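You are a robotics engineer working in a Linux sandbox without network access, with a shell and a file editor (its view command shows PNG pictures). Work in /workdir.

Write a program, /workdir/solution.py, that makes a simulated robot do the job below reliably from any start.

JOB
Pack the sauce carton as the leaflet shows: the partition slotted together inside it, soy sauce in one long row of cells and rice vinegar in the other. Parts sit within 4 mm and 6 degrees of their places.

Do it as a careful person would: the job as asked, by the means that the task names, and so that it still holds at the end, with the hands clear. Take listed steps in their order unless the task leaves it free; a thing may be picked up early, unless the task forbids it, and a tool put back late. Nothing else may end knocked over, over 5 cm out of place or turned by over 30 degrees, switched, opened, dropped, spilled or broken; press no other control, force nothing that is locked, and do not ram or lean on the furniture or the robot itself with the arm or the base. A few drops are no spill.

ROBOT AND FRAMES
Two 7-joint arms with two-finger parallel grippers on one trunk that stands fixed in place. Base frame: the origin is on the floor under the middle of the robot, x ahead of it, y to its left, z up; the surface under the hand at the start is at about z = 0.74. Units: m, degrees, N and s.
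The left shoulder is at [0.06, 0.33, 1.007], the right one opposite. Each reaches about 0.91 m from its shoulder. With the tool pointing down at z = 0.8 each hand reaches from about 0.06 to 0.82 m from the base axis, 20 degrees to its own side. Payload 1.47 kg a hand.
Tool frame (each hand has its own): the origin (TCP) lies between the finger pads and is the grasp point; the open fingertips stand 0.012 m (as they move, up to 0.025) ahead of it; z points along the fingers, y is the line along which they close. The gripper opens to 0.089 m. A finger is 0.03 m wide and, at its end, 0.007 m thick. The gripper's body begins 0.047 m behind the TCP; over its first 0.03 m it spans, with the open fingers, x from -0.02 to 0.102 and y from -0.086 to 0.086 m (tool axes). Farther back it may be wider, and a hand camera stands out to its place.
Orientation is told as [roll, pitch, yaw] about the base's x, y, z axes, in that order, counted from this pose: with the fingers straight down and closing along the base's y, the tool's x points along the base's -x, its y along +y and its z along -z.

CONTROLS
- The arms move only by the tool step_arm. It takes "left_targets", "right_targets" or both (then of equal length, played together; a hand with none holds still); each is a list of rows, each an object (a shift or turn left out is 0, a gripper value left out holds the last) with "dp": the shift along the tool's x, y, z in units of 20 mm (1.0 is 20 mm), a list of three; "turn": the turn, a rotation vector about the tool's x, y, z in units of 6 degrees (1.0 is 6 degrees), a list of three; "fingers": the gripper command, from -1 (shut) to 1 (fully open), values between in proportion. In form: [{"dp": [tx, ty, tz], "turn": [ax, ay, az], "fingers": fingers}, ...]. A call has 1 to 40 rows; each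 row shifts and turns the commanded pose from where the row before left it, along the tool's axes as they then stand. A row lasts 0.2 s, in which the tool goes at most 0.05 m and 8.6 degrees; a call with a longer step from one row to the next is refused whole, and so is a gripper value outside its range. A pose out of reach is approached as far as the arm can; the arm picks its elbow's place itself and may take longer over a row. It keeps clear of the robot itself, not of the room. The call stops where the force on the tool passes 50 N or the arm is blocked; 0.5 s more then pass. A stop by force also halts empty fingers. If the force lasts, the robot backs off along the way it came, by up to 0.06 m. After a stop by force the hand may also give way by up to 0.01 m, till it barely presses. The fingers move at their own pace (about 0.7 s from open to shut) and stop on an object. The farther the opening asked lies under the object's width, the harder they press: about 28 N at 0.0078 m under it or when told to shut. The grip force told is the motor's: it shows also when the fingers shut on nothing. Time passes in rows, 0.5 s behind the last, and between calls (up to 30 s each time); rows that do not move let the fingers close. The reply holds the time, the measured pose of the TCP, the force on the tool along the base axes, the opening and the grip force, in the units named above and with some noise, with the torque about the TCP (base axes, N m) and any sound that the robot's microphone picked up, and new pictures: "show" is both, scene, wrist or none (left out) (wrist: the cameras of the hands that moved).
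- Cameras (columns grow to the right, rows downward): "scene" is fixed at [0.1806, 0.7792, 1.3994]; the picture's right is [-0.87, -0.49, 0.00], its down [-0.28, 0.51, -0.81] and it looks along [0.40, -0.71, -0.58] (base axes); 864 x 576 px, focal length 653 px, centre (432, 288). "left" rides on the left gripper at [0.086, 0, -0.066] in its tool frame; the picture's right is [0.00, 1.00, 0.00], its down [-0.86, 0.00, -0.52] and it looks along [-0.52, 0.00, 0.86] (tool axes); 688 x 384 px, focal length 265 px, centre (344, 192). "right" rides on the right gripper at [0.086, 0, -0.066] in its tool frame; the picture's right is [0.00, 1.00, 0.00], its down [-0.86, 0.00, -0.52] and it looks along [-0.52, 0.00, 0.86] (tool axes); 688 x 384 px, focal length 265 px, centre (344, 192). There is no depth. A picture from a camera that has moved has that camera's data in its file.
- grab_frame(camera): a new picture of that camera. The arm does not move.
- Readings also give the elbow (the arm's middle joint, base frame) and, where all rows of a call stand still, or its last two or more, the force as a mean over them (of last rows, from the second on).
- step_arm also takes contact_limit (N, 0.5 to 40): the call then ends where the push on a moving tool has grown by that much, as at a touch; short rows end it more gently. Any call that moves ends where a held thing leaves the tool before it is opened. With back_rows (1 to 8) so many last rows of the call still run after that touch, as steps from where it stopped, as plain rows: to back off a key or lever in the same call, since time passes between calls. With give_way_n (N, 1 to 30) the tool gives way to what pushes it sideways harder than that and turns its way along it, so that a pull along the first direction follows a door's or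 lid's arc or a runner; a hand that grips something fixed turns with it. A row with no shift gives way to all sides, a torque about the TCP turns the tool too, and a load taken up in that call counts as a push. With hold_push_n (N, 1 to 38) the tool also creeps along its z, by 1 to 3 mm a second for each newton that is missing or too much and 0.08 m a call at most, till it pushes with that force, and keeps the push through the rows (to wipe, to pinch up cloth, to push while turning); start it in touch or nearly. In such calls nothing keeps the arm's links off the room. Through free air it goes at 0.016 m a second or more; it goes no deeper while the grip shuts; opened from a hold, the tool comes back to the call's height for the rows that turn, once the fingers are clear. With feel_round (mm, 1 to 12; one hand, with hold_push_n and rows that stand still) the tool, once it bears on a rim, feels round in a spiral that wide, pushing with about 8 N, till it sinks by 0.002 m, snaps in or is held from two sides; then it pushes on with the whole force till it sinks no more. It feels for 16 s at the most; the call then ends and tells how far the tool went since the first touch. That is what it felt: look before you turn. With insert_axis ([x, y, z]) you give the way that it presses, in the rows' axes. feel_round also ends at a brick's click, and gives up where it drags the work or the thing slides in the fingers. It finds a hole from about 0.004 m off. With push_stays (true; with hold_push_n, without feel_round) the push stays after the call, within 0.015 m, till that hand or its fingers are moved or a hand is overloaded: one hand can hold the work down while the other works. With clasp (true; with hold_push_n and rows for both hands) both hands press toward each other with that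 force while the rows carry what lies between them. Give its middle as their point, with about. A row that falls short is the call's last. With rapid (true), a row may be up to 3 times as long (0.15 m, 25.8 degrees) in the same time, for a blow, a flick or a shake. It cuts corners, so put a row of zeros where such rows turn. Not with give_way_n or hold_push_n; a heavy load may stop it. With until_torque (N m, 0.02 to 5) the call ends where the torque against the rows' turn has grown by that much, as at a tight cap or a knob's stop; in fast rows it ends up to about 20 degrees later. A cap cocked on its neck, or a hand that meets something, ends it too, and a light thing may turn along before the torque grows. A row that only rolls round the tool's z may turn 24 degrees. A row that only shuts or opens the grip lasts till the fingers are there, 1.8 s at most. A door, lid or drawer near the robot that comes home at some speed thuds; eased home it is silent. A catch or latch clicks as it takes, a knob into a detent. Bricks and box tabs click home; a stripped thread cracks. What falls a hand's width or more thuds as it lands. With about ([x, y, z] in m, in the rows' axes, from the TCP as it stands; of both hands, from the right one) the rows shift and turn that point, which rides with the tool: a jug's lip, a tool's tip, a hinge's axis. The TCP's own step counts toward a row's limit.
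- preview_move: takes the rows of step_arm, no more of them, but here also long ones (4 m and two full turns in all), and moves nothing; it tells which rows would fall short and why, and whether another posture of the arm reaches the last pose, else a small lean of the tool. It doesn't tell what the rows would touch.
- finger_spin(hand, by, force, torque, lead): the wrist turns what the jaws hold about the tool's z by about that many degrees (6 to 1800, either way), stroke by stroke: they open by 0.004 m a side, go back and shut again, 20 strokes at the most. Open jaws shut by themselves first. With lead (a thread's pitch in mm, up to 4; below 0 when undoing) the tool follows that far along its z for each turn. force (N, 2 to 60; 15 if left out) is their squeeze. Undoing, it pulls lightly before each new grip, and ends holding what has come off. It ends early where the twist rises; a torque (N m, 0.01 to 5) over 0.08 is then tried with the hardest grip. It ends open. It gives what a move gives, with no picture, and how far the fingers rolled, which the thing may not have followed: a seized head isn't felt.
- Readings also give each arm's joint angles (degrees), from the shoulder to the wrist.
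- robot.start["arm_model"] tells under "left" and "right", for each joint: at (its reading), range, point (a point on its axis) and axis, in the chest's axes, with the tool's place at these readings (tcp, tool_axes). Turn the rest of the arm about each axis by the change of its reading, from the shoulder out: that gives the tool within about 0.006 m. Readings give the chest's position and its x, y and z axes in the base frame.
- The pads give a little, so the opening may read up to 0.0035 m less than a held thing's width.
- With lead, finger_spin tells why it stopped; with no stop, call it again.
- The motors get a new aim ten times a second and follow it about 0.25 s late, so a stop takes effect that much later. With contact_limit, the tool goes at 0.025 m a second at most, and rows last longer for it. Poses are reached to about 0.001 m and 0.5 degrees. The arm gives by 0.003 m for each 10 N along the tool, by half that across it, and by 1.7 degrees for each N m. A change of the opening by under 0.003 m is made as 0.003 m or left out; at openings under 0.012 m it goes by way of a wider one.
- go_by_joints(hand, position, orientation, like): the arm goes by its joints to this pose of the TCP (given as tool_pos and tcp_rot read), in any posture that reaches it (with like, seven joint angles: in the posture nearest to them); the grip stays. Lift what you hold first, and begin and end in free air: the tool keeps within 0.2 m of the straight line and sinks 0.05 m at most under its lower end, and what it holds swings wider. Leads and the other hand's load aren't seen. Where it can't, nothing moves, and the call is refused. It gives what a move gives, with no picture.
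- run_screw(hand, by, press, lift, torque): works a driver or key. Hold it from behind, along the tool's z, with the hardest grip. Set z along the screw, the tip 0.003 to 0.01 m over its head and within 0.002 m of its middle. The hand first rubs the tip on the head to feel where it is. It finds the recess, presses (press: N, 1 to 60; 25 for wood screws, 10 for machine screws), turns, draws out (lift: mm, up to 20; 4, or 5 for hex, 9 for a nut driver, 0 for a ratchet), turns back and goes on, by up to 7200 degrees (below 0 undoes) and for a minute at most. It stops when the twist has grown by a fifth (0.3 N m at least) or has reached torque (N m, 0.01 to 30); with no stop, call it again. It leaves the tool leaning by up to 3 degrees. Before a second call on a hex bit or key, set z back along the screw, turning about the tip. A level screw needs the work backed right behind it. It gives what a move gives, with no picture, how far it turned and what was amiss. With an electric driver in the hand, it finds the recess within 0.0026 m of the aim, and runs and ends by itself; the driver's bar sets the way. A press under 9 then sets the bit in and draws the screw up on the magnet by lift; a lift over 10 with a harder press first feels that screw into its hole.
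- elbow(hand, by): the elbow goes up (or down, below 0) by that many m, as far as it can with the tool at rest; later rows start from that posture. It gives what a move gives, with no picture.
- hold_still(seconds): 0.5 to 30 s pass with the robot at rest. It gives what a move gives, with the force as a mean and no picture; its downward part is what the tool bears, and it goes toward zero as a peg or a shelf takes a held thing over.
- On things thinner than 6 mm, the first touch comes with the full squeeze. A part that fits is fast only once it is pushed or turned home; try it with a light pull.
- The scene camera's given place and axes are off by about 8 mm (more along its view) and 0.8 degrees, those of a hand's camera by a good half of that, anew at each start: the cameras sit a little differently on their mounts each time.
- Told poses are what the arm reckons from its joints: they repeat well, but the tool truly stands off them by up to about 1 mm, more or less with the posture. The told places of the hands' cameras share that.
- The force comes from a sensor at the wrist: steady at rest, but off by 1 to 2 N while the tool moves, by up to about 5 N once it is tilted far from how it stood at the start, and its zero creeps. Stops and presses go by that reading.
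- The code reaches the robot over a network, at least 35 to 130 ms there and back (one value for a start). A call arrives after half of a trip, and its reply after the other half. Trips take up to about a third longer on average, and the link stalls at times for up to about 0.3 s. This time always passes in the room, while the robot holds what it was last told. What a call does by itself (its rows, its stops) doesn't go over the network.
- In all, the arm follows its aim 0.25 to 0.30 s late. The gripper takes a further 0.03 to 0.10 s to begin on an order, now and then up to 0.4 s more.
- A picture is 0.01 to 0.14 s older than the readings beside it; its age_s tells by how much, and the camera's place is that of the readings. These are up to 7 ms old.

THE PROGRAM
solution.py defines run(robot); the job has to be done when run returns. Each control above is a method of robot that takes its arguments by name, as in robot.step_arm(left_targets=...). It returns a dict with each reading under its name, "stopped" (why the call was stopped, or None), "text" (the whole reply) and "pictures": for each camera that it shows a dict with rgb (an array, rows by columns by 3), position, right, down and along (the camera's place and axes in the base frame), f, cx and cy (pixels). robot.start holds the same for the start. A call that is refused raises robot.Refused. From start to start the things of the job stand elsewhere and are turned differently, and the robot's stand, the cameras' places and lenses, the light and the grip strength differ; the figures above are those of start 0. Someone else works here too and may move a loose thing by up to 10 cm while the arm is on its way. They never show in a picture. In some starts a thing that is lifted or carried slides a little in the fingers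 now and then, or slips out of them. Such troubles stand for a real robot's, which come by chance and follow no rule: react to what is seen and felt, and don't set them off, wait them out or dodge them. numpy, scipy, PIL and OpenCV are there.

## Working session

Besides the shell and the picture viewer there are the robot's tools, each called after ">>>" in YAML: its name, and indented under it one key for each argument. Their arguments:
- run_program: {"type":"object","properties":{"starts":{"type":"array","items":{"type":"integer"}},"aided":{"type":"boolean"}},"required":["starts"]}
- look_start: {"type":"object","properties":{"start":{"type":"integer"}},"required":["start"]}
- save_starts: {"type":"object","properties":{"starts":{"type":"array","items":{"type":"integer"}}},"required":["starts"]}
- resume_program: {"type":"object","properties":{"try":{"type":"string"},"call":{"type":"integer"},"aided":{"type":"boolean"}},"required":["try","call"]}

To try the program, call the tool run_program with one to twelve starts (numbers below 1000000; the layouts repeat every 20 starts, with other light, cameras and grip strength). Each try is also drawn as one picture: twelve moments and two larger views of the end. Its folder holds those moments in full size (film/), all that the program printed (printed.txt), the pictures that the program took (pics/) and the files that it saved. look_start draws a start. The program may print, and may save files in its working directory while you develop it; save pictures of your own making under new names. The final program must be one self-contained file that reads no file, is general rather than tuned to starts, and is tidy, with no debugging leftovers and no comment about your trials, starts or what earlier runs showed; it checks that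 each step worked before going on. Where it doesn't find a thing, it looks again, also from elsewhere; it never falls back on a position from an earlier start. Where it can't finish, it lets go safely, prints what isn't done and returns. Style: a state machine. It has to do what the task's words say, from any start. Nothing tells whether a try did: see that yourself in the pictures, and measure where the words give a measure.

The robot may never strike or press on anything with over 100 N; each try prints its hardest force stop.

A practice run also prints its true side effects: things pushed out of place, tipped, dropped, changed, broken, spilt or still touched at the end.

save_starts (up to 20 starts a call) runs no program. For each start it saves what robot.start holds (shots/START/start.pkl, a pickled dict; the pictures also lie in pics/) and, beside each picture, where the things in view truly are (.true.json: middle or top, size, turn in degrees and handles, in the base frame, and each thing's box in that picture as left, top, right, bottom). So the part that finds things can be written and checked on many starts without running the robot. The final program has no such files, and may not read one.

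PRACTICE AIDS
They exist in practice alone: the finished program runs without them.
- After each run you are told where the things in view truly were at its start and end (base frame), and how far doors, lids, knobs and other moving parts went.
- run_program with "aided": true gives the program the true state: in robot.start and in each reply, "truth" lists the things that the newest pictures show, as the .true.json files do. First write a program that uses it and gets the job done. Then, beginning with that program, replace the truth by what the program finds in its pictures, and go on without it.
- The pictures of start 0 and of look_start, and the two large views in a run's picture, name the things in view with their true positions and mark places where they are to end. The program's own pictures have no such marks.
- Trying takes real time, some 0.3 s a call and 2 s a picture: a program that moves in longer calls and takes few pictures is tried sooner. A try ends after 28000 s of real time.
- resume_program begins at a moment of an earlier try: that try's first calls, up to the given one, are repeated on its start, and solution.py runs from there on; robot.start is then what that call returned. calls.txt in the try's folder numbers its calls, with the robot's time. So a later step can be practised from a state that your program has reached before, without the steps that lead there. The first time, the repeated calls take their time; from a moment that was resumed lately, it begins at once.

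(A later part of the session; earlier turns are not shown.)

View /workdir/runs/048_start263/pics/419_right.png

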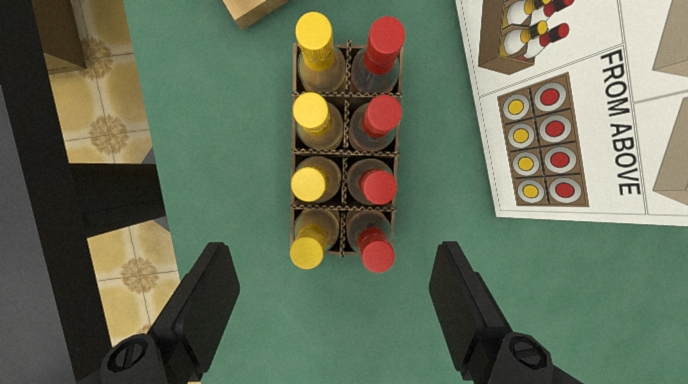

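>>> run_program:
  starts: [267,268,269,270,271,272,273,274,275,276,277,278]
  aided: false

```text
start 267: the program ran to its end; ended at 545 s after 315 calls; force stops 0; side effects: none; picture: runs/049_start267/film.png
truly, at the start (base frame, m): open sauce carton middle [0.536, 0.033, 0.773], turned -65.0 degrees; long partition strip middle [0.445, 0.366, 0.795], turned -98.0 degrees; short partition strip middle [0.378, 0.317, 0.795], turned -98.0 degrees; short partition strip middle [0.517, 0.415, 0.795], turned -98.0 degrees; short partition strip middle [0.339, 0.439, 0.795], turned -98.0 degrees; soy sauce bottle middle [0.625, -0.192, 0.815], turned 80.0 degrees; soy sauce bottle middle [0.324, -0.255, 0.815], turned -1.0 degrees; soy sauce bottle middle [0.356, -0.402, 0.815], turned -53.0 degrees; soy sauce bottle middle [0.387, 0.085, 0.815], turned 161.0 degrees; rice vinegar bottle middle [0.532, -0.205, 0.815], turned -24.0 degrees; rice vinegar bottle middle [0.36, 0.003, 0.815], turned 139.0 degrees; rice vinegar bottle middle [0.597, -0.295, 0.815], turned -36.0 degrees; rice vinegar bottle middle [0.386, -0.137, 0.815], turned -35.0 degrees; leaflet middle [0.772, -0.042, 0.873], turned -90.0 degrees; strip holder middle [0.42, 0.369, 0.753], turned -98.0 degrees
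truly, at the end (base frame, m): open sauce carton middle [0.535, 0.036, 0.773], turned -66.0 degrees; long partition strip middle [0.536, 0.036, 0.789], turned 114.0 degrees; short partition strip middle [0.535, 0.036, 0.789], turned -156.0 degrees; short partition strip middle [0.559, -0.015, 0.789], turned -156.0 degrees; short partition strip middle [0.512, 0.087, 0.789], turned -156.0 degrees; soy sauce bottle middle [0.548, 0.073, 0.819], turned 105.0 degrees; soy sauce bottle middle [0.571, 0.023, 0.819], turned 19.0 degrees; soy sauce bottle middle [0.594, -0.028, 0.819], turned -10.0 degrees; soy sauce bottle middle [0.527, 0.124, 0.819], turned 154.0 degrees; rice vinegar bottle middle [0.52, -0.001, 0.819], turned -3.0 degrees; rice vinegar bottle middle [0.475, 0.101, 0.819], turned 137.0 degrees; rice vinegar bottle middle [0.544, -0.051, 0.819], turned -10.0 degrees; rice vinegar bottle middle [0.498, 0.05, 0.819], turned -25.0 degrees; strip holder middle [0.42, 0.369, 0.753], turned -98.0 degrees
The carton is packed.

start 268: the program ran to its end; ended at 546 s after 310 calls; force stops 0; side effects: none; picture: runs/049_start268/film.png
truly, at the start (base frame, m): open sauce carton middle [0.542, -0.072, 0.773], turned -77.0 degrees; long partition strip middle [0.591, 0.228, 0.795], turned -100.0 degrees; short partition strip middle [0.522, 0.181, 0.795], turned -100.0 degrees; short partition strip middle [0.665, 0.274, 0.795], turned -100.0 degrees; short partition strip middle [0.488, 0.305, 0.795], turned -100.0 degrees; soy sauce bottle middle [0.723, -0.102, 0.815], turned -109.0 degrees; soy sauce bottle middle [0.466, -0.517, 0.815], turned 161.0 degrees; soy sauce bottle middle [0.554, -0.478, 0.815], turned 138.0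 degrees; soy sauce bottle middle [0.768, -0.188, 0.815], turned -7.0 degrees; rice vinegar bottle middle [0.655, -0.241, 0.815], turned -175.0 degrees; rice vinegar bottle middle [0.545, -0.316, 0.815], turned -59.0 degrees; rice vinegar bottle middle [0.646, -0.495, 0.815], turned 158.0 degrees; rice vinegar bottle middle [0.717, -0.362, 0.815], turned 17.0 degrees; strip holder middle [0.567, 0.233, 0.753], turned -100.0 degrees
truly, at the end (base frame, m): open sauce carton middle [0.541, -0.069, 0.773], turned -77.0 degrees; long partition strip middle [0.541, -0.068, 0.789], turned 103.0 degrees; short partition strip middle [0.541, -0.068, 0.789], turned 13.0 degrees; short partition strip middle [0.554, -0.122, 0.789], turned -167.0 degrees; short partition strip middle [0.528, -0.013, 0.789], turned -168.0 degrees; soy sauce bottle middle [0.549, 0.02, 0.819], turned -92.0 degrees; soy sauce bottle middle [0.588, -0.145, 0.819], turned -154.0 degrees; soy sauce bottle middle [0.575, -0.09, 0.819], turned 180.0 degrees; soy sauce bottle middle [0.562, -0.035, 0.819], turned 12.0 degrees; rice vinegar bottle middle [0.493, 0.007, 0.819], turned -146.0 degrees; rice vinegar bottle middle [0.508, -0.047, 0.819], turned -28.0 degrees; rice vinegar bottle middle [0.534, -0.157, 0.819], turned -167.0 degrees; rice vinegar bottle middle [0.519, -0.102, 0.819], turned 46.0 degrees
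The carton is packed.

start 269: the program ran to its end; ended at 570 s after 332 calls; force stops 0; side effects: none; picture: runs/049_start269/film.png
truly, at the start (base frame, m): open sauce carton middle [0.399, 0.05, 0.773], turned -155.0 degrees; long partition strip middle [0.39, 0.315, 0.795], turned -79.0 degrees; short partition strip middle [0.342, 0.246, 0.795], turned -79.0 degrees; short partition strip middle [0.442, 0.384, 0.795], turned -79.0 degrees; short partition strip middle [0.266, 0.35, 0.795], turned -79.0 degrees; soy sauce bottle middle [0.522, -0.292, 0.815], turned -47.0 degrees; soy sauce bottle middle [0.245, -0.412, 0.815], turned 154.0 degrees; soy sauce bottle middle [0.276, -0.097, 0.815], turned -2.0 degrees; soy sauce bottle middle [0.439, -0.213, 0.815], turned 64.0 degrees; rice vinegar bottle middle [0.432, -0.295, 0.815], turned 32.0 degrees; rice vinegar bottle middle [0.299, -0.226, 0.815], turned 1.0 degrees; rice vinegar bottle middle [0.39, -0.464, 0.815], turned -112.0 degrees; rice vinegar bottle middle [0.628, -0.257, 0.815], turned -170.0 degrees; leaflet middle [0.681, 0.088, 0.873], turned -82.0 degrees; strip holder middle [0.365, 0.31, 0.753], turned -79.0 degrees
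truly, at the end (base frame, m): open sauce carton middle [0.397, 0.05, 0.773], turned -155.0 degrees; long partition strip middle [0.396, 0.049, 0.789], turned 25.0 degrees; short partition strip middle [0.397, 0.05, 0.789], turned -63.0 degrees; short partition strip middle [0.447, 0.074, 0.789], turned 117.0 degrees; short partition strip middle [0.346, 0.026, 0.789], turned 115.0 degrees; soy sauce bottle middle [0.382, 0.013, 0.819], turned -6.0 degrees; soy sauce bottle middle [0.333, -0.012, 0.819], turned -132.0 degrees; soy sauce bottle middle [0.486, 0.06, 0.819], turned -7.0 degrees; soy sauce bottle middle [0.435, 0.036, 0.819], turned 91.0 degrees; rice vinegar bottle middle [0.41, 0.088, 0.819], turned 77.0 degrees; rice vinegar bottle middle [0.462, 0.113, 0.819], turned 25.0 degrees; rice vinegar bottle middle [0.308, 0.04, 0.819], turned -34.0 degrees; rice vinegar bottle middle [0.358, 0.064, 0.819], turned -125.0 degrees; strip holder middle [0.365, 0.31, 0.753], turned -79.0 degrees
The carton is packed.

start 270: the program ran to its end; ended at 671 s after 368 calls; force stops 0; side effects: none; picture: runs/049_start270/film.png
truly, at the start (base frame, m): open sauce carton middle [0.405, 0.112, 0.773], turned 175.0 degrees; long partition strip middle [0.424, 0.389, 0.795], turned -80.0 degrees; short partition strip middle [0.375, 0.322, 0.795], turned -80.0 degrees; short partition strip middle [0.478, 0.458, 0.795], turned -80.0 degrees; short partition strip middle [0.301, 0.427, 0.795], turned -80.0 degrees; soy sauce bottle middle [0.536, -0.031, 0.815], turned -8.0 degrees; soy sauce bottle middle [0.736, -0.14, 0.815], turned -139.0 degrees; soy sauce bottle middle [0.399, -0.252, 0.815], turned -151.0 degrees; soy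 sauce bottle middle [0.53, -0.146, 0.815], turned -106.0 degrees; rice vinegar bottle middle [0.418, -0.378, 0.815], turned 113.0 degrees; rice vinegar bottle middle [0.305, -0.104, 0.815], turned -45.0 degrees; rice vinegar bottle middle [0.511, -0.281, 0.815], turned 144.0 degrees; rice vinegar bottle middle [0.627, -0.277, 0.815], turned -175.0 degrees; leaflet middle [0.717, 0.13, 0.873], turned -96.0 degrees; strip holder middle [0.399, 0.385, 0.753], turned -80.0 degrees
truly, at the end (base frame, m): open sauce carton middle [0.402, 0.112, 0.773], turned 175.0 degrees; long partition strip middle [0.403, 0.111, 0.789], turned 175.0 degrees; short partition strip middle [0.403, 0.112, 0.789], turned -94.0 degrees; short partition strip middle [0.347, 0.116, 0.789], turned 85.0 degrees; short partition strip middle [0.458, 0.107, 0.789], turned 87.0 degrees; soy sauce bottle middle [0.487, 0.132, 0.819], turned 0.0 degrees; soy sauce bottle middle [0.32, 0.146, 0.819], turned -124.0 degrees; soy sauce bottle middle [0.376, 0.143, 0.819], turned -108.0 degrees; soy sauce bottle middle [0.433, 0.138, 0.819], turned -78.0 degrees; rice vinegar bottle middle [0.315, 0.09, 0.819], turned 179.0 degrees; rice vinegar bottle middle [0.484, 0.078, 0.819], turned -44.0 degrees; rice vinegar bottle middle [0.428, 0.081, 0.819], turned -174.0 degrees; rice vinegar bottle middle [0.372, 0.086, 0.819], turned -128.0 degrees; strip holder middle [0.399, 0.385, 0.753], turned -80.0 degrees
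PICK: the right arm did not get to its pose: stopped in row 6 (right hand): the held thing left the tool; the commanded pose is now the measured one
The carton is packed.

start 271: the program ran to its end; ended at 527 s after 320 calls; force stops 0; side effects: none; picture: runs/049_start271/film.png
truly, at the start (base frame, m): open sauce carton middle [0.476, -0.026, 0.773], turned 177.0 degrees; long partition strip middle [0.58, 0.234, 0.795], turned -63.0 degrees; short partition strip middle [0.552, 0.155, 0.795], turned -63.0 degrees; short partition strip middle [0.612, 0.315, 0.795], turned -63.0 degrees; short partition strip middle [0.451, 0.234, 0.795], turned -63.0 degrees; soy sauce bottle middle [0.406, -0.332, 0.815], turned -99.0 degrees; soy sauce bottle middle [0.515, -0.405, 0.815], turned -14.0 degrees; soy sauce bottle middle [0.611, -0.335, 0.815], turned 114.0 degrees; soy sauce bottle middle [0.64, -0.106, 0.815], turned 178.0 degrees; rice vinegar bottle middle [0.445, -0.524, 0.815], turned -21.0 degrees; rice vinegar bottle middle [0.816, -0.41, 0.815], turned -142.0 degrees; rice vinegar bottle middle [0.536, -0.177, 0.815], turned -46.0 degrees; rice vinegar bottle middle [0.603, -0.457, 0.815], turned 84.0 degrees; strip holder middle [0.557, 0.223, 0.753], turned -63.0 degrees
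truly, at the end (base frame, m): open sauce carton middle [0.472, -0.025, 0.773], turned 178.0 degrees; long partition strip middle [0.473, -0.026, 0.789], turned -3.0 degrees; short partition strip middle [0.473, -0.026, 0.789], turned -92.0 degrees; short partition strip middle [0.417, -0.023, 0.789], turned -93.0 degrees; short partition strip middle [0.529, -0.028, 0.789], turned -92.0 degrees; soy sauce bottle middle [0.502, 0.003, 0.819], turned -61.0 degrees; soy sauce bottle middle [0.389, 0.007, 0.819], turned 40.0 degrees; soy sauce bottle middle [0.445, 0.004, 0.819], turned 155.0 degrees; soy sauce bottle middle [0.559, -0.002, 0.819], turned -171.0 degrees; rice vinegar bottle middle [0.443, -0.052, 0.819], turned 41.0 degrees; rice vinegar bottle middle [0.387, -0.05, 0.819], turned -96.0 degrees; rice vinegar bottle middle [0.556, -0.057, 0.819], turned -35.0 degrees; rice vinegar bottle middle [0.5, -0.055, 0.819], turned 129.0 degrees
The carton is packed.

start 272: the program ran to its end; ended at 747 s after 401 calls; force stops 0; side effects: none; picture: runs/049_start272/film.png
truly, at the start (base frame, m): open sauce carton middle [0.57, -0.098, 0.773], turned -94.0 degrees; long partition strip middle [0.642, 0.208, 0.795], turned -95.0 degrees; short partition strip middle [0.577, 0.155, 0.795], turned -95.0 degrees; short partition strip middle [0.711, 0.26, 0.795], turned -95.0 degrees; short partition strip middle [0.532, 0.276, 0.795], turned -95.0 degrees; soy sauce bottle middle [0.576, -0.305, 0.815], turned 51.0 degrees; soy sauce bottle middle [0.686, -0.51, 0.815], turned -37.0 degrees; soy sauce bottle middle [0.735, -0.335, 0.815], turned -155.0 degrees; soy sauce bottle middle [0.442, 0.01, 0.815], turned 157.0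 degrees; rice vinegar bottle middle [0.693, -0.106, 0.815], turned 54.0 degrees; rice vinegar bottle middle [0.483, -0.485, 0.815], turned -18.0 degrees; rice vinegar bottle middle [0.454, -0.172, 0.815], turned -19.0 degrees; rice vinegar bottle middle [0.581, -0.506, 0.815], turned 38.0 degrees; strip holder middle [0.617, 0.21, 0.753], turned -95.0 degrees
truly, at the end (base frame, m): open sauce carton middle [0.57, -0.095, 0.773], turned -94.0 degrees; long partition strip middle [0.57, -0.094, 0.789], turned -94.0 degrees; short partition strip middle [0.57, -0.095, 0.789], turned -4.0 degrees; short partition strip middle [0.574, -0.039, 0.789], turned 177.0 degrees; short partition strip middle [0.566, -0.151, 0.789], turned 176.0 degrees; soy sauce bottle middle [0.6, -0.066, 0.819], turned 74.0 degrees; soy sauce bottle middle [0.592, -0.18, 0.819], turned -5.0 degrees; soy sauce bottle middle [0.597, -0.125, 0.819], turned -134.0 degrees; soy sauce bottle middle [0.603, -0.011, 0.819], turned 146.0 degrees; rice vinegar bottle middle [0.549, -0.009, 0.819], turned 68.0 degrees; rice vinegar bottle middle [0.54, -0.12, 0.819], turned 26.0 degrees; rice vinegar bottle middle [0.544, -0.064, 0.819], turned -13.0 degrees; rice vinegar bottle middle [0.536, -0.177, 0.819], turned 74.0 degrees
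PICK: the left arm did not get to its pose: stopped in row 6 (left hand): the held thing left the tool; the commanded pose is now the measured one
The carton is packed.

start 273: the program ran to its end; ended at 531 s after 314 calls; force stops 0; side effects: none; picture: runs/049_start273/film.png
truly, at the start (base frame, m): open sauce carton middle [0.43, -0.005, 0.773], turned -98.0 degrees; long partition strip middle [0.63, 0.266, 0.795], turned -92.0 degrees; short partition strip middle [0.569, 0.21, 0.795], turned -92.0 degrees; short partition strip middle [0.697, 0.322, 0.795], turned -92.0 degrees; short partition strip middle [0.517, 0.328, 0.795], turned -92.0 degrees; soy sauce bottle middle [0.713, -0.472, 0.815], turned 129.0 degrees; soy sauce bottle middle [0.514, -0.402, 0.815], turned -48.0 degrees; soy sauce bottle middle [0.433, -0.382, 0.815], turned 84.0 degrees; soy sauce bottle middle [0.563, 0.017, 0.815], turned 49.0 degrees; rice vinegar bottle middle [0.593, -0.127, 0.815], turned 146.0 degrees; rice vinegar bottle middle [0.604, -0.549, 0.815], turned 55.0 degrees; rice vinegar bottle middle [0.694, -0.235, 0.815], turned 81.0 degrees; rice vinegar bottle middle [0.654, -0.312, 0.815], turned 140.0 degrees; strip holder middle [0.605, 0.267, 0.753], turned -92.0 degrees
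truly, at the end (base frame, m): open sauce carton middle [0.43, -0.001, 0.773], turned -99.0 degrees; long partition strip middle [0.43, -0.001, 0.789], turned 81.0 degrees; short partition strip middle [0.43, 0.0, 0.789], turned -8.0 degrees; short partition strip middle [0.439, 0.055, 0.789], turned 171.0 degrees; short partition strip middle [0.422, -0.057, 0.789], turned 172.0 degrees; soy sauce bottle middle [0.446, -0.088, 0.819], turned 173.0 degrees; soy sauce bottle middle [0.454, -0.033, 0.819], turned -2.0 degrees; soy sauce bottle middle [0.463, 0.023, 0.819], turned 133.0 degrees; soy sauce bottle middle [0.471, 0.079, 0.819], turned 60.0 degrees; rice vinegar bottle middle [0.415, 0.086, 0.819], turned 172.0 degrees; rice vinegar bottle middle [0.388, -0.08, 0.819], turned 114.0 degrees; rice vinegar bottle middle [0.406, 0.033, 0.819], turned 119.0 degrees; rice vinegar bottle middle [0.396, -0.024, 0.819], turned 180.0 degrees
The carton is packed.

start 274: the program ran to its end; ended at 711 s after 402 calls; force stops 0; side effects: none; picture: runs/049_start274/film.png
truly, at the start (base frame, m): open sauce carton middle [0.393, 0.047, 0.773], turned -8.0 degrees; long partition strip middle [0.55, 0.304, 0.795], turned -93.0 degrees; short partition strip middle [0.487, 0.249, 0.795], turned -93.0 degrees; short partition strip middle [0.617, 0.359, 0.795], turned -93.0 degrees; short partition strip middle [0.437, 0.367, 0.795], turned -93.0 degrees; soy sauce bottle middle [0.528, -0.141, 0.815], turned -56.0 degrees; soy sauce bottle middle [0.504, -0.386, 0.815], turned -163.0 degrees; soy sauce bottle middle [0.599, -0.286, 0.815], turned 124.0 degrees; soy sauce bottle middle [0.354, -0.428, 0.815], turned -8.0 degrees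; rice vinegar bottle middle [0.514, -0.479, 0.815], turned -53.0 degrees; rice vinegar bottle middle [0.435, -0.293, 0.815], turned -61.0 degrees; rice vinegar bottle middle [0.308, -0.137, 0.815], turned -174.0 degrees; rice vinegar bottle middle [0.563, 0.001, 0.815], turned 1.0 degrees; strip holder middle [0.525, 0.305, 0.753], turned -93.0 degrees; leaflet middle [0.799, -0.005, 0.873], turned -98.0 degrees
truly, at the end (base frame, m): open sauce carton middle [0.39, 0.048, 0.773], turned -7.0 degrees; long partition strip middle [0.391, 0.048, 0.789], turned 172.0 degrees; short partition strip middle [0.39, 0.048, 0.789], turned -98.0 degrees; short partition strip middle [0.335, 0.055, 0.789], turned 83.0 degrees; short partition strip middle [0.446, 0.04, 0.789], turned 82.0 degrees; soy sauce bottle middle [0.477, 0.064, 0.819], turned -35.0 degrees; soy sauce bottle middle [0.365, 0.08, 0.819], turned -102.0 degrees; soy sauce bottle middle [0.421, 0.073, 0.819], turned 168.0 degrees; soy sauce bottle middle [0.309, 0.088, 0.819], turned 69.0 degrees; rice vinegar bottle middle [0.303, 0.032, 0.819], turned 21.0 degrees; rice vinegar bottle middle [0.358, 0.024, 0.819], turned -17.0 degrees; rice vinegar bottle middle [0.413, 0.016, 0.819], turned -161.0 degrees; rice vinegar bottle middle [0.47, 0.01, 0.819], turned 7.0 degrees
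PICK: the left arm did not get to its pose: stopped in row 6 (left hand): the held thing left the tool; the commanded pose is now the measured one
The carton is packed.

start 275: the program ran to its end; ended at 719 s after 407 calls; force stops 0; side effects: none; picture: runs/049_start275/film.png
truly, at the start (base frame, m): open sauce carton middle [0.607, 0.004, 0.773], turned 87.0 degrees; long partition strip middle [0.62, 0.35, 0.795], turned -117.0 degrees; short partition strip middle [0.541, 0.326, 0.795], turned -117.0 degrees; short partition strip middle [0.705, 0.372, 0.795], turned -117.0 degrees; short partition strip middle [0.544, 0.454, 0.795], turned -117.0 degrees; soy sauce bottle middle [0.627, -0.166, 0.815], turned 94.0 degrees; soy sauce bottle middle [0.498, -0.273, 0.815], turned -68.0 degrees; soy sauce bottle middle [0.681, -0.406, 0.815], turned -156.0 degrees; soy sauce bottle middle [0.672, -0.288, 0.815], turned 78.0 degrees; rice vinegar bottle middle [0.797, -0.094, 0.815], turned 86.0 degrees; rice vinegar bottle middle [0.49, -0.145, 0.815], turned 148.0 degrees; rice vinegar bottle middle [0.483, -0.372, 0.815], turned -100.0 degrees; rice vinegar bottle middle [0.433, -0.001, 0.815], turned -173.0 degrees; strip holder middle [0.598, 0.362, 0.753], turned -117.0 degrees
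truly, at the end (base frame, m): open sauce carton middle [0.607, 0.006, 0.773], turned 87.0 degrees; long partition strip middle [0.607, 0.007, 0.789], turned 87.0 degrees; short partition strip middle [0.607, 0.007, 0.789], turned 177.0 degrees; short partition strip middle [0.604, -0.049, 0.789], turned 177.0 degrees; short partition strip middle [0.61, 0.063, 0.789], turned 175.0 degrees; soy sauce bottle middle [0.64, 0.087, 0.819], turned 114.0 degrees; soy sauce bottle middle [0.636, 0.033, 0.819], turned -43.0 degrees; soy sauce bottle middle [0.631, -0.08, 0.819], turned -125.0 degrees; soy sauce bottle middle [0.634, -0.024, 0.819], turned 103.0 degrees; rice vinegar bottle middle [0.578, -0.021, 0.819], turned 99.0 degrees; rice vinegar bottle middle [0.581, 0.036, 0.819], turned 159.0 degrees; rice vinegar bottle middle [0.574, -0.076, 0.819], turned -71.0 degrees; rice vinegar bottle middle [0.584, 0.092, 0.819], turned -176.0 degrees
PICK: the left arm did not get to its pose: stopped in row 6 (left hand): the held thing left the tool; the commanded pose is now the measured one
The carton is packed.

start 276: the program ran to its end; ended at 650 s after 367 calls; force stops 0; side effects: none; picture: runs/049_start276/film.png
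truly, at the start (base frame, m): open sauce carton middle [0.381, 0.016, 0.773], turned -149.0 degrees; long partition strip middle [0.385, 0.306, 0.795], turned -97.0 degrees; short partition strip middle [0.318, 0.256, 0.795], turned -97.0 degrees; short partition strip middle [0.456, 0.355, 0.795], turned -97.0 degrees; short partition strip middle [0.278, 0.378, 0.795], turned -97.0 degrees; soy sauce bottle middle [0.319, -0.276, 0.815], turned -179.0 degrees; soy sauce bottle middle [0.266, -0.42, 0.815], turned 108.0 degrees; soy sauce bottle middle [0.279, -0.194, 0.815], turned -14.0 degrees; soy sauce bottle middle [0.43, -0.419, 0.815], turned -19.0 degrees; rice vinegar bottle middle [0.436, -0.175, 0.815], turned -118.0 degrees; rice vinegar bottle middle [0.558, -0.081, 0.815], turned 88.0 degrees; rice vinegar bottle middle [0.411, -0.295, 0.815], turned -66.0 degrees; rice vinegar bottle middle [0.526, -0.153, 0.815], turned -26.0 degrees; strip holder middle [0.36, 0.309, 0.753], turned -97.0 degrees
truly, at the end (base frame, m): open sauce carton middle [0.378, 0.013, 0.773], turned -149.0 degrees; long partition strip middle [0.379, 0.013, 0.789], turned -149.0 degrees; short partition strip middle [0.379, 0.013, 0.789], turned -59.0 degrees; short partition strip middle [0.331, -0.016, 0.789], turned 122.0 degrees; short partition strip middle [0.427, 0.041, 0.789], turned -59.0 degrees; soy sauce bottle middle [0.417, 0.004, 0.819], turned -147.0 degrees; soy sauce bottle middle [0.321, -0.053, 0.819], turned 178.0 degrees; soy sauce bottle middle [0.466, 0.033, 0.819], turned -3.0 degrees; soy sauce bottle middle [0.37, -0.025, 0.819], turned 36.0 degrees; rice vinegar bottle middle [0.436, 0.081, 0.819], turned -93.0 degrees; rice vinegar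 bottle middle [0.387, 0.052, 0.819], turned 112.0 degrees; rice vinegar bottle middle [0.292, -0.007, 0.819], turned -18.0 degrees; rice vinegar bottle middle [0.338, 0.023, 0.819], turned 5.0 degrees; strip holder middle [0.36, 0.309, 0.753], turned -97.0 degrees
The carton is packed.

start 277: the program ran to its end; ended at 558 s after 310 calls; force stops 0; side effects: none; picture: runs/049_start277/film.png
truly, at the start (base frame, m): open sauce carton middle [0.535, 0.081, 0.773], turned -156.0 degrees; long partition strip middle [0.618, 0.376, 0.795], turned -87.0 degrees; short partition strip middle [0.561, 0.315, 0.795], turned -87.0 degrees; short partition strip middle [0.679, 0.438, 0.795], turned -87.0 degrees; short partition strip middle [0.5, 0.427, 0.795], turned -87.0 degrees; soy sauce bottle middle [0.576, -0.076, 0.815], turned 173.0 degrees; soy sauce bottle middle [0.719, -0.043, 0.815], turned -120.0 degrees; soy sauce bottle middle [0.485, -0.298, 0.815], turned -30.0 degrees; soy sauce bottle middle [0.682, -0.278, 0.815], turned -102.0 degrees; rice vinegar bottle middle [0.49, -0.105, 0.815], turned -142.0 degrees; rice vinegar bottle middle [0.588, -0.177, 0.815], turned 178.0 degrees; rice vinegar bottle middle [0.395, -0.199, 0.815], turned -168.0 degrees; rice vinegar bottle middle [0.491, -0.384, 0.815], turned 179.0 degrees; strip holder middle [0.593, 0.375, 0.753], turned -87.0 degrees
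truly, at the end (base frame, m): open sauce carton middle [0.533, 0.081, 0.773], turned -157.0 degrees; long partition strip middle [0.534, 0.081, 0.789], turned -157.0 degrees; short partition strip middle [0.533, 0.081, 0.789], turned -67.0 degrees; short partition strip middle [0.585, 0.103, 0.789], turned 114.0 degrees; short partition strip middle [0.482, 0.059, 0.789], turned 112.0 degrees; soy sauce bottle middle [0.621, 0.09, 0.819], turned -177.0 degrees; soy sauce bottle middle [0.571, 0.066, 0.819], turned -106.0 degrees; soy sauce bottle middle [0.518, 0.045, 0.819], turned 4.0 degrees; soy sauce bottle middle [0.467, 0.022, 0.819], turned -66.0 degrees; rice vinegar bottle middle [0.599, 0.141, 0.819], turned -129.0 degrees; rice vinegar bottle middle [0.547, 0.119, 0.819], turned -155.0 degrees; rice vinegar bottle middle [0.496, 0.096, 0.819], turned -145.0 degrees; rice vinegar bottle middle [0.444, 0.075, 0.819], turned -127.0 degrees
The carton is packed.

start 278: the program ran to its end; ended at 698 s after 386 calls; force stops 0; side effects: none; picture: runs/049_start278/film.png
truly, at the start (base frame, m): open sauce carton middle [0.684, -0.082, 0.773], turned 4.0 degrees; long partition strip middle [0.672, 0.374, 0.795], turned -93.0 degrees; short partition strip middle [0.609, 0.319, 0.795], turned -93.0 degrees; short partition strip middle [0.74, 0.429, 0.795], turned -93.0 degrees; short partition strip middle [0.56, 0.438, 0.795], turned -93.0 degrees; soy sauce bottle middle [0.623, -0.457, 0.815], turned 87.0 degrees; soy sauce bottle middle [0.71, -0.193, 0.815], turned 86.0 degrees; soy sauce bottle middle [0.471, -0.032, 0.815], turned -63.0 degrees; soy sauce bottle middle [0.61, 0.089, 0.815], turned -72.0 degrees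; rice vinegar bottle middle [0.669, -0.333, 0.815], turned 71.0 degrees; rice vinegar bottle middle [0.511, 0.048, 0.815], turned -155.0 degrees; rice vinegar bottle middle [0.613, -0.242, 0.815], turned -154.0 degrees; rice vinegar bottle middle [0.741, 0.113, 0.815], turned 109.0 degrees; strip holder middle [0.647, 0.376, 0.753], turned -93.0 degrees
truly, at the end (base frame, m): open sauce carton middle [0.636, -0.085, 0.773], turned 5.0 degrees; long partition strip middle [0.637, -0.085, 0.789], turned -175.0 degrees; short partition strip middle [0.636, -0.085, 0.789], turned 95.0 degrees; short partition strip middle [0.692, -0.08, 0.789], turned 95.0 degrees; short partition strip middle [0.581, -0.09, 0.789], turned 94.0 degrees; soy sauce bottle middle [0.55, -0.066, 0.819], turned 128.0 degrees; soy sauce bottle middle [0.718, -0.05, 0.819], turned 97.0 degrees; soy sauce bottle middle [0.661, -0.054, 0.819], turned -75.0 degrees; soy sauce bottle middle [0.606, -0.06, 0.819], turned -89.0 degrees; rice vinegar bottle middle [0.554, -0.119, 0.819], turned 94.0 degrees; rice vinegar bottle middle [0.668, -0.111, 0.819], turned -175.0 degrees; rice vinegar bottle middle [0.723, -0.106, 0.819], turned -144.0 degrees; rice vinegar bottle middle [0.611, -0.115, 0.819], turned 98.0 degrees
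The carton is packed.
```

```bash
cd /workdir; ls runs/049_start270 runs/049_start270/film; cat > /tmp/ends.py <<'E'
import numpy as np
# carton(x,y,deg); long; shorts; soy; vinegar  (true end values as reported; all z were 0.789 / 0.819)
D={
267:((.535,.036,-66),(.536,.036,114),[(.535,.036,-156),(.559,-.015,-156),(.512,.087,-156)],[(.548,.073),(.571,.023),(.594,-.028),(.527,.124)],[(.52,-.001),(.475,.101),(.544,-.051),(.498,.05)]),
268:((.541,-.069,-77),(.541,-.068,103),[(.541,-.068,13),(.554,-.122,-167),(.528,-.013,-168)],[(.549,.02),(.588,-.145),(.575,-.09),(.562,-.035)],[(.493,.007),(.508,-.047),(.534,-.157),(.519,-.102)]),
269:((.397,.05,-155),(.396,.049,25),[(.397,.05,-63),(.447,.074,117),(.346,.026,115)],[(.382,.013),(.333,-.012),(.486,.06),(.435,.036)],[(.41,.088),(.462,.113),(.308,.04),(.358,.064)]),
270:((.402,.112,175),(.403,.111,175),[(.403,.112,-94),(.347,.116,85),(.458,.107,87)],[(.487,.132),(.32,.146),(.376,.143),(.433,.138)],[(.315,.09),(.484,.078),(.428,.081),(.372,.086)]),
271:((.472,-.025,178),(.473,-.026,-3),[(.473,-.026,-92),(.417,-.023,-93),(.529,-.028,-92)],[(.502,.003),(.389,.007),(.445,.004),(.559,-.002)],[(.443,-.052),(.387,-.05),(.556,-.057),(.5,-.055)]),
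272:((.57,-.095,-94),(.57,-.094,-94),[(.57,-.095,-4),(.574,-.039,177),(.566,-.151,176)],[(.6,-.066),(.592,-.18),(.597,-.125),(.603,-.011)],[(.549,-.009),(.54,-.12),(.544,-.064),(.536,-.177)]),
273:((.43,-.001,-99),(.43,-.001,81),[(.43,0,-8),(.439,.055,171),(.422,-.057,172)],[(.446,-.088),(.454,-.033),(.463,.023),(.471,.079)],[(.415,.086),(.388,-.08),(.406,.033),(.396,-.024)]),
274:((.39,.048,-7),(.391,.048,172),[(.39,.048,-98),(.335,.055,83),(.446,.04,82)],[(.477,.064),(.365,.08),(.421,.073),(.309,.088)],[(.303,.032),(.358,.024),(.413,.016),(.47,.01)]),
275:((.607,.006,87),(.607,.007,87),[(.607,.007,177),(.604,-.049,177),(.61,.063,175)],[(.64,.087),(.636,.033),(.631,-.08),(.634,-.024)],[(.578,-.021),(.581,.036),(.574,-.076),(.584,.092)]),
276:((.378,.013,-149),(.379,.013,-149),[(.379,.013,-59),(.331,-.016,122),(.427,.041,-59)],[(.417,.004),(.321,-.053),(.466,.033),(.37,-.025)],[(.436,.081),(.387,.052),(.292,-.007),(.338,.023)]),
277:((.533,.081,-157),(.534,.081,-157),[(.533,.081,-67),(.585,.103,114),(.482,.059,112)],[(.621,.09),(.571,.066),(.518,.045),(.467,.022)],[(.599,.141),(.547,.119),(.496,.096),(.444,.075)]),
278:((.636,-.085,5),(.637,-.085,-175),[(.636,-.085,95),(.692,-.08,95),(.581,-.09,94)],[(.55,-.066),(.718,-.05),(.661,-.054),(.606,-.06)],[(.554,-.119),(.668,-.111),(.723,-.106),(.611,-.115)]),
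}
w=lambda a:abs((a+90)%180-90)
for s,(c,l,sh,so,vi) in D.items():
    a=np.radians(c[2]);R=np.array([[np.cos(a),np.sin(a)],[-np.sin(a),np.cos(a)]])
    loc=lambda p:1000*R@(np.array(p[:2])-c[:2])
    es=[np.linalg.norm(loc(l))]+[np.linalg.norm(q-(u,0)) for q,u in zip(sorted(map(loc,sh),key=lambda q:q[0]),(-56.25,0,56.25))]
    an=[w(l[2]-c[2])]+[w(q[2]-c[2]-90) for q in sh]
    eb=[];sides=[]
    for row in(so,vi):
        q=sorted(map(loc,row),key=lambda q:q[0]);sg=np.sign(q[0][1]);sides.append(int(sg))
        eb+=[np.linalg.norm(p-(u,sg*28.25)) for p,u in zip(q,(-84.4,-28.1,28.1,84.4))]
    print(s,'strip max %.1f mm %d deg; bottle max %.1f mm; rows'%(max(es),max(an),max(eb)),sides)
E
python3 /tmp/ends.py; grep -n "def pull_carton" -A45 solution.py; grep -n "PULL\b\|PULL_\|MAX_PULL" solution.py
```

```text
runs/049_start270:
calls.txt
film
film.png
pics
printed.txt
solution.py

runs/049_start270/film:
00_0s.png
01_26s.png
02_66s.png
03_91s.png
04_125s.png
05_156s.png
06_208s.png
07_268s.png
08_337s.png
09_422s.png
10_553s.png
11_671s.png
267 strip max 1.2 mm 0 deg; bottle max 2.0 mm; rows [1, -1]
268 strip max 1.8 mm 1 deg; bottle max 1.6 mm; rows [1, -1]
269 strip max 1.4 mm 2 deg; bottle max 1.8 mm; rows [1, -1]
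270 strip max 1.4 mm 2 deg; bottle max 1.7 mm; rows [-1, 1]
271 strip max 1.4 mm 1 deg; bottle max 2.8 mm; rows [-1, 1]
272 strip max 1.0 mm 1 deg; bottle max 2.9 mm; rows [1, -1]
273 strip max 1.0 mm 1 deg; bottle max 1.9 mm; rows [1, -1]
274 strip max 1.2 mm 1 deg; bottle max 1.8 mm; rows [1, -1]
275 strip max 1.2 mm 2 deg; bottle max 1.8 mm; rows [-1, 1]
276 strip max 1.2 mm 1 deg; bottle max 1.9 mm; rows [1, -1]
277 strip max 1.0 mm 1 deg; bottle max 2.2 mm; rows [1, -1]
278 strip max 1.0 mm 1 deg; bottle max 1.9 mm; rows [1, -1]
1940:    def pull_carton(self):
1941-        """Hook the shut fingers behind a wall and draw the carton along."""
1942-        plan = plan_pull(self.world, self.arms)
1943-        return self.push(*plan) if plan else self.look_again("the carton is out of reach")
1944-
1945-    def straighten(self):
1946-        self.tries["push"] += 1
1947-        return self.push(*plan_straightening(self.world, self.arms))
1948-
1949-    def push(self, arm, pose, shift):
1950-        """Come down into the carton with the fingers shut, and push along the shift."""
1951-        self.use(arm)
1952-        self.rounds = 0
1953-        self.travel(arm, pose.shifted(LOOK_RISE * UP), 0.0)
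1954-        before = self.world.carton
1955-        self.check_carton(arm.look())
1956-        if gap(before.p, self.world.carton.p) > 0.005:
1957-            raise Moved("the carton has shifted")
1958-        if arm.go(*map(arm.corrected, [pose, pose.shifted(shift)]), touch=8):
1959-            raise Setback("the push in the carton met too much resistance")
1960-        back = pose.shifted(shift - 0.006 * unit(shift))
1961-        arm.go(back, back.shifted(LOOK_RISE * UP), speed=0.08)
1962-        return State.SURVEY
1963-
1964-    # ---- Fallen parts --------------------------------------------------------------
1965-    def seek(self):
1966-        """Look from all sides where a part was lost, in later rounds round the carton and the holder."""
1967-        world = self.world
1968-        places = [world.holder.p if self.lost_at is None else self.lost_at, world.carton.p, world.holder.p]
1969-        views = self.views[-8:] + self.look_round(at_height(places[self.rounds - 1], TABLE + 0.05), lambda wind: (wind, -10, 0.32))
1970-        for kind in NAMES:
1971-            while self.needs(kind) and (part := self.find_fallen(shape_of(kind), views)):
1972-                world.parts.append(part)
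1973-        return State.CHOOSE
1974-
1975-    def look_round(self, point, way):
1976-        arm = min(self.arms, key=lambda arm: gap(arm.shoulder, point) - 0.1 * arm.sign)
1977-        return self.look_at(arm, point, map(way, RING))
1978-
1979-    def find_fallen(self, shape, views):
1980-        """Look closer at whatever looks like a missing part; the first that is one, or None."""
1981-        world = self.world
1982-        for frame in shape.find([EdgeView(view, known_lines(world)) for view in views], world):
1983-            close = self.look_round(frame.to_world(shape.middle), lambda wind: facing(self.arm, frame, wind))
1984-            frame, score = shape.refine([EdgeView(view, known_lines(world)) for view in close or views], frame, [4] * 6)
1985-            part = shape.part_at(frame)
1663:    PULL_CARTON = auto()    # slide the empty carton into reach
1931:            return State.PULL_CARTON
```

```bash
cd /workdir; for s in 270 272 274 275; do echo == $s; grep -n -i "left the tool" -B3 -A3 runs/049_start$s/calls.txt | cut -c1-260; done; head -3 runs/049_start270/calls.txt | cut -c1-250
```

```text
== 270
== 272
== 274
== 275
1 3.8 s go_by_joints
2 7.4 s go_by_joints
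3 9.2 s step_arm
```

```bash
cd /workdir; grep -n "def plan_pull" -A42 solution.py; sed -n 1905,1938p solution.py; for s in 270 272 274 275; do echo == $s; awk '{print $1,$2,$4}' runs/049_start$s/calls.txt | grep -n hold_still | head -40 | tr '\n' ';'; echo; done
```

```text
1466:def plan_pull(world, arms):
1467-    """The shortest slide of the carton that brings all seats within reach, as an arm,
1468-    its pose behind the leading wall and its shift; None if there is none."""
1469-    others = replace(world, carton=None)
1470-    rim = np.array([[x, y, z, 0.0] for x, y in border(*CARTON[:2], 0)[::3] for z in (0.02, 0.06)])
1471-    for distance, turn in itertools.product(np.arange(0.02, 0.15, 0.01), (0, 90, 180, 270)):
1472-        way = heading(world.carton.yaw + turn)
1473-        swept = [Frame(world.carton.p + share * distance * way, world.carton.R) for share in (0.25, 0.5, 0.75, 1)]
1474-        if not seats_in_reach(world, arms, swept[-1], 0.015) or min(others.clearance(moved_balls(frame, rim)) for frame in swept) < 0.006:
1475-            continue
1476-        point = at_height(world.carton.p + (CARTON[turn // 90 % 2] / 2 - 0.022) * way, TABLE + CARTON[2] + 0.005)
1477-        for arm, side in itertools.product(arms, (90, -90)):
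1478-            pose, shift = arm.unwound(Pose(point, bearing(way) + side)), (distance + 0.008) * way
1479-            if is_free(world, arm, pose, LIFT, 0.0, 0.002) and is_free(others, arm, pose.shifted(shift), LIFT, 0.0, 0.005):
1480-                return arm, pose, shift
1481-    return None
1482-
1483-
1484-def plan_straightening(world, arms):
1485-    """A push with the edge of the shut fingers, from an empty cell, that turns a crooked
1486-    short strip back; as an arm, its pose and its shift. None if there is none to make."""
1487-    for part in (part for part in world.packed() if part.kind == "short"):
1488-        place = part.seat.frame(world.carton)
1489-        twist = wrap(part.frame.yaw - place.yaw, 180)
1490-        for end, arm, turn in itertools.product((0.036, -0.036), arms, (90, -90)) if abs(twist) > 4 else ():
1491-            side = np.sign(twist * end)
1492-            point = place.to_world([end, side * (CARD + FINGER_WIDTH) / 2, STRIP_HEIGHT - 0.012 + fingertip(0.0)])
1493-            shift = -side * (0.006 + 0.045 * np.sin(np.radians(abs(twist)))) * place.R[:, 1]
1494-            pose = arm.unwound(Pose(point - shift, place.yaw + turn))
1495-            if is_free(world, arm, pose, LOOK_RISE, 0.0, 0.001) and is_free(world.without(part), arm, pose.shifted(shift), 0.0, 0.0, 0.001):
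1496-                return arm, pose, shift
1497-    return None
1498-
1499-
1500-# ----------------------------------------------------------------------------------
1501-# Planning how to take up a fallen strip
1502-# ----------------------------------------------------------------------------------
1503-PINCH_OPENING = 0.056
1504-PINCH_WIDTH = 0.0505
1505-FACE_OPENING = 0.022
1506-
1507-
1508-def top_holds(kind, depth=0.008):
                world.parts += [Part(seat.kind, frame, seat)] if frame else []
        for part in (part for part in world.packed() if part.kind == "short"):
            fit = fit_outline(close, STRIP_TOP["short"], part.seat.frame(world.carton), self.hulls(part), (0, 4, 20))
            part.frame = fit.frame if fit.support > 0.5 else part.frame
        if self.strips_to_go():
            self.refit_holder(close, 16)
            fillings = [[sight_slot(close, holder, *slot, 3 if self.rounds == 1 else SLOT_PLAY) for slot in HOLDER_SLOTS]
                        for holder in (world.holder, world.holder @ upright(ORIGIN, 180))]
            world.parts += max(([part for part in filling if part] for filling in fillings), key=len)
        hulls = self.hulls()
        for kind in SAUCES:
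            found = [part for part in find_standing(views, kind, hulls)
                     if all(gap(part.frame.p, other.frame.p) > 0.02 for other in world.packed() if not other.is_strip)]
            world.parts += found[:self.needs(kind)]

    # ---- Choosing ------------------------------------------------------------------
    def choose(self):
        world = self.world
        if not world.open_seats():
            return State.INSPECT
        self.rescue = plan_rescue(world, self.arms, self.tries["rescue"] // 2)
        if self.rescue:
            return State.GATHER
        if (self.needs(*STRIP_LENGTH) or self.needs(*SAUCES) and self.rounds) and self.rounds < len(SURVEY_ROUNDS):
            return State.SURVEY
        if not world.packed() and not seats_in_reach(world, self.arms, world.carton, 0.006):
            return State.PULL_CARTON
        self.job = plan_packing(world, self.arms)
        if self.tries["push"] < 4 and not (self.job and self.job.part.fallen) and plan_straightening(world, self.arms):
            return State.STRAIGHTEN
        if not self.job:
            kind = world.open_seats()[0].kind
            return self.look_again(f"the next {NAMES[kind]} " + ("is out of reach" if world.loose(kind) else "was not found"))
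        return State.PICK
== 270
63:63 138.0 hold_still;66:66 142.9 hold_still;68:68 146.1 hold_still;73:73 153.0 hold_still;75:75 156.2 hold_still;99:99 190.8 hold_still;125:125 236.4 hold_still;150:150 280.6 hold_still;167:167 312.8 hold_still;213:213 410.4 hold_still;232:232 441.8 hold_still;251:251 474.0 hold_still;271:271 509.8 hold_still;292:292 543.6 hold_still;313:313 577.7 hold_still;334:334 612.8 hold_still;354:354 647.2 hold_still;
== 272
60:60 131.0 hold_still;63:63 136.0 hold_still;65:65 139.2 hold_still;70:70 146.1 hold_still;72:72 149.1 hold_still;96:96 184.2 hold_still;122:122 224.2 hold_still;138:138 250.1 hold_still;229:229 458.7 hold_still;254:254 502.9 hold_still;273:273 534.0 hold_still;293:293 566.5 hold_still;312:312 599.0 hold_still;331:331 630.1 hold_still;350:350 659.9 hold_still;369:369 692.6 hold_still;388:388 724.7 hold_still;
== 274
59:59 128.5 hold_still;62:62 133.2 hold_still;64:64 136.2 hold_still;88:88 169.7 hold_still;103:103 193.7 hold_still;157:157 300.1 hold_still;182:182 341.9 hold_still;206:206 383.0 hold_still;225:225 414.6 hold_still;244:244 447.2 hold_still;263:263 479.3 hold_still;282:282 508.1 hold_still;301:301 534.0 hold_still;347:347 622.5 hold_still;366:366 653.6 hold_still;387:387 688.7 hold_still;
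== 275
51:51 113.8 hold_still;107:107 225.4 hold_still;110:110 230.2 hold_still;112:112 233.3 hold_still;117:117 239.8 hold_still;119:119 242.9 hold_still;143:143 278.9 hold_still;168:168 317.6 hold_still;193:193 355.2 hold_still;217:217 398.7 hold_still;236:236 429.8 hold_still;255:255 460.8 hold_still;274:274 491.4 hold_still;293:293 520.8 hold_still;312:312 548.0 hold_still;357:357 636.2 hold_still;376:376 666.9 hold_still;395:395 698.9 hold_still;
```

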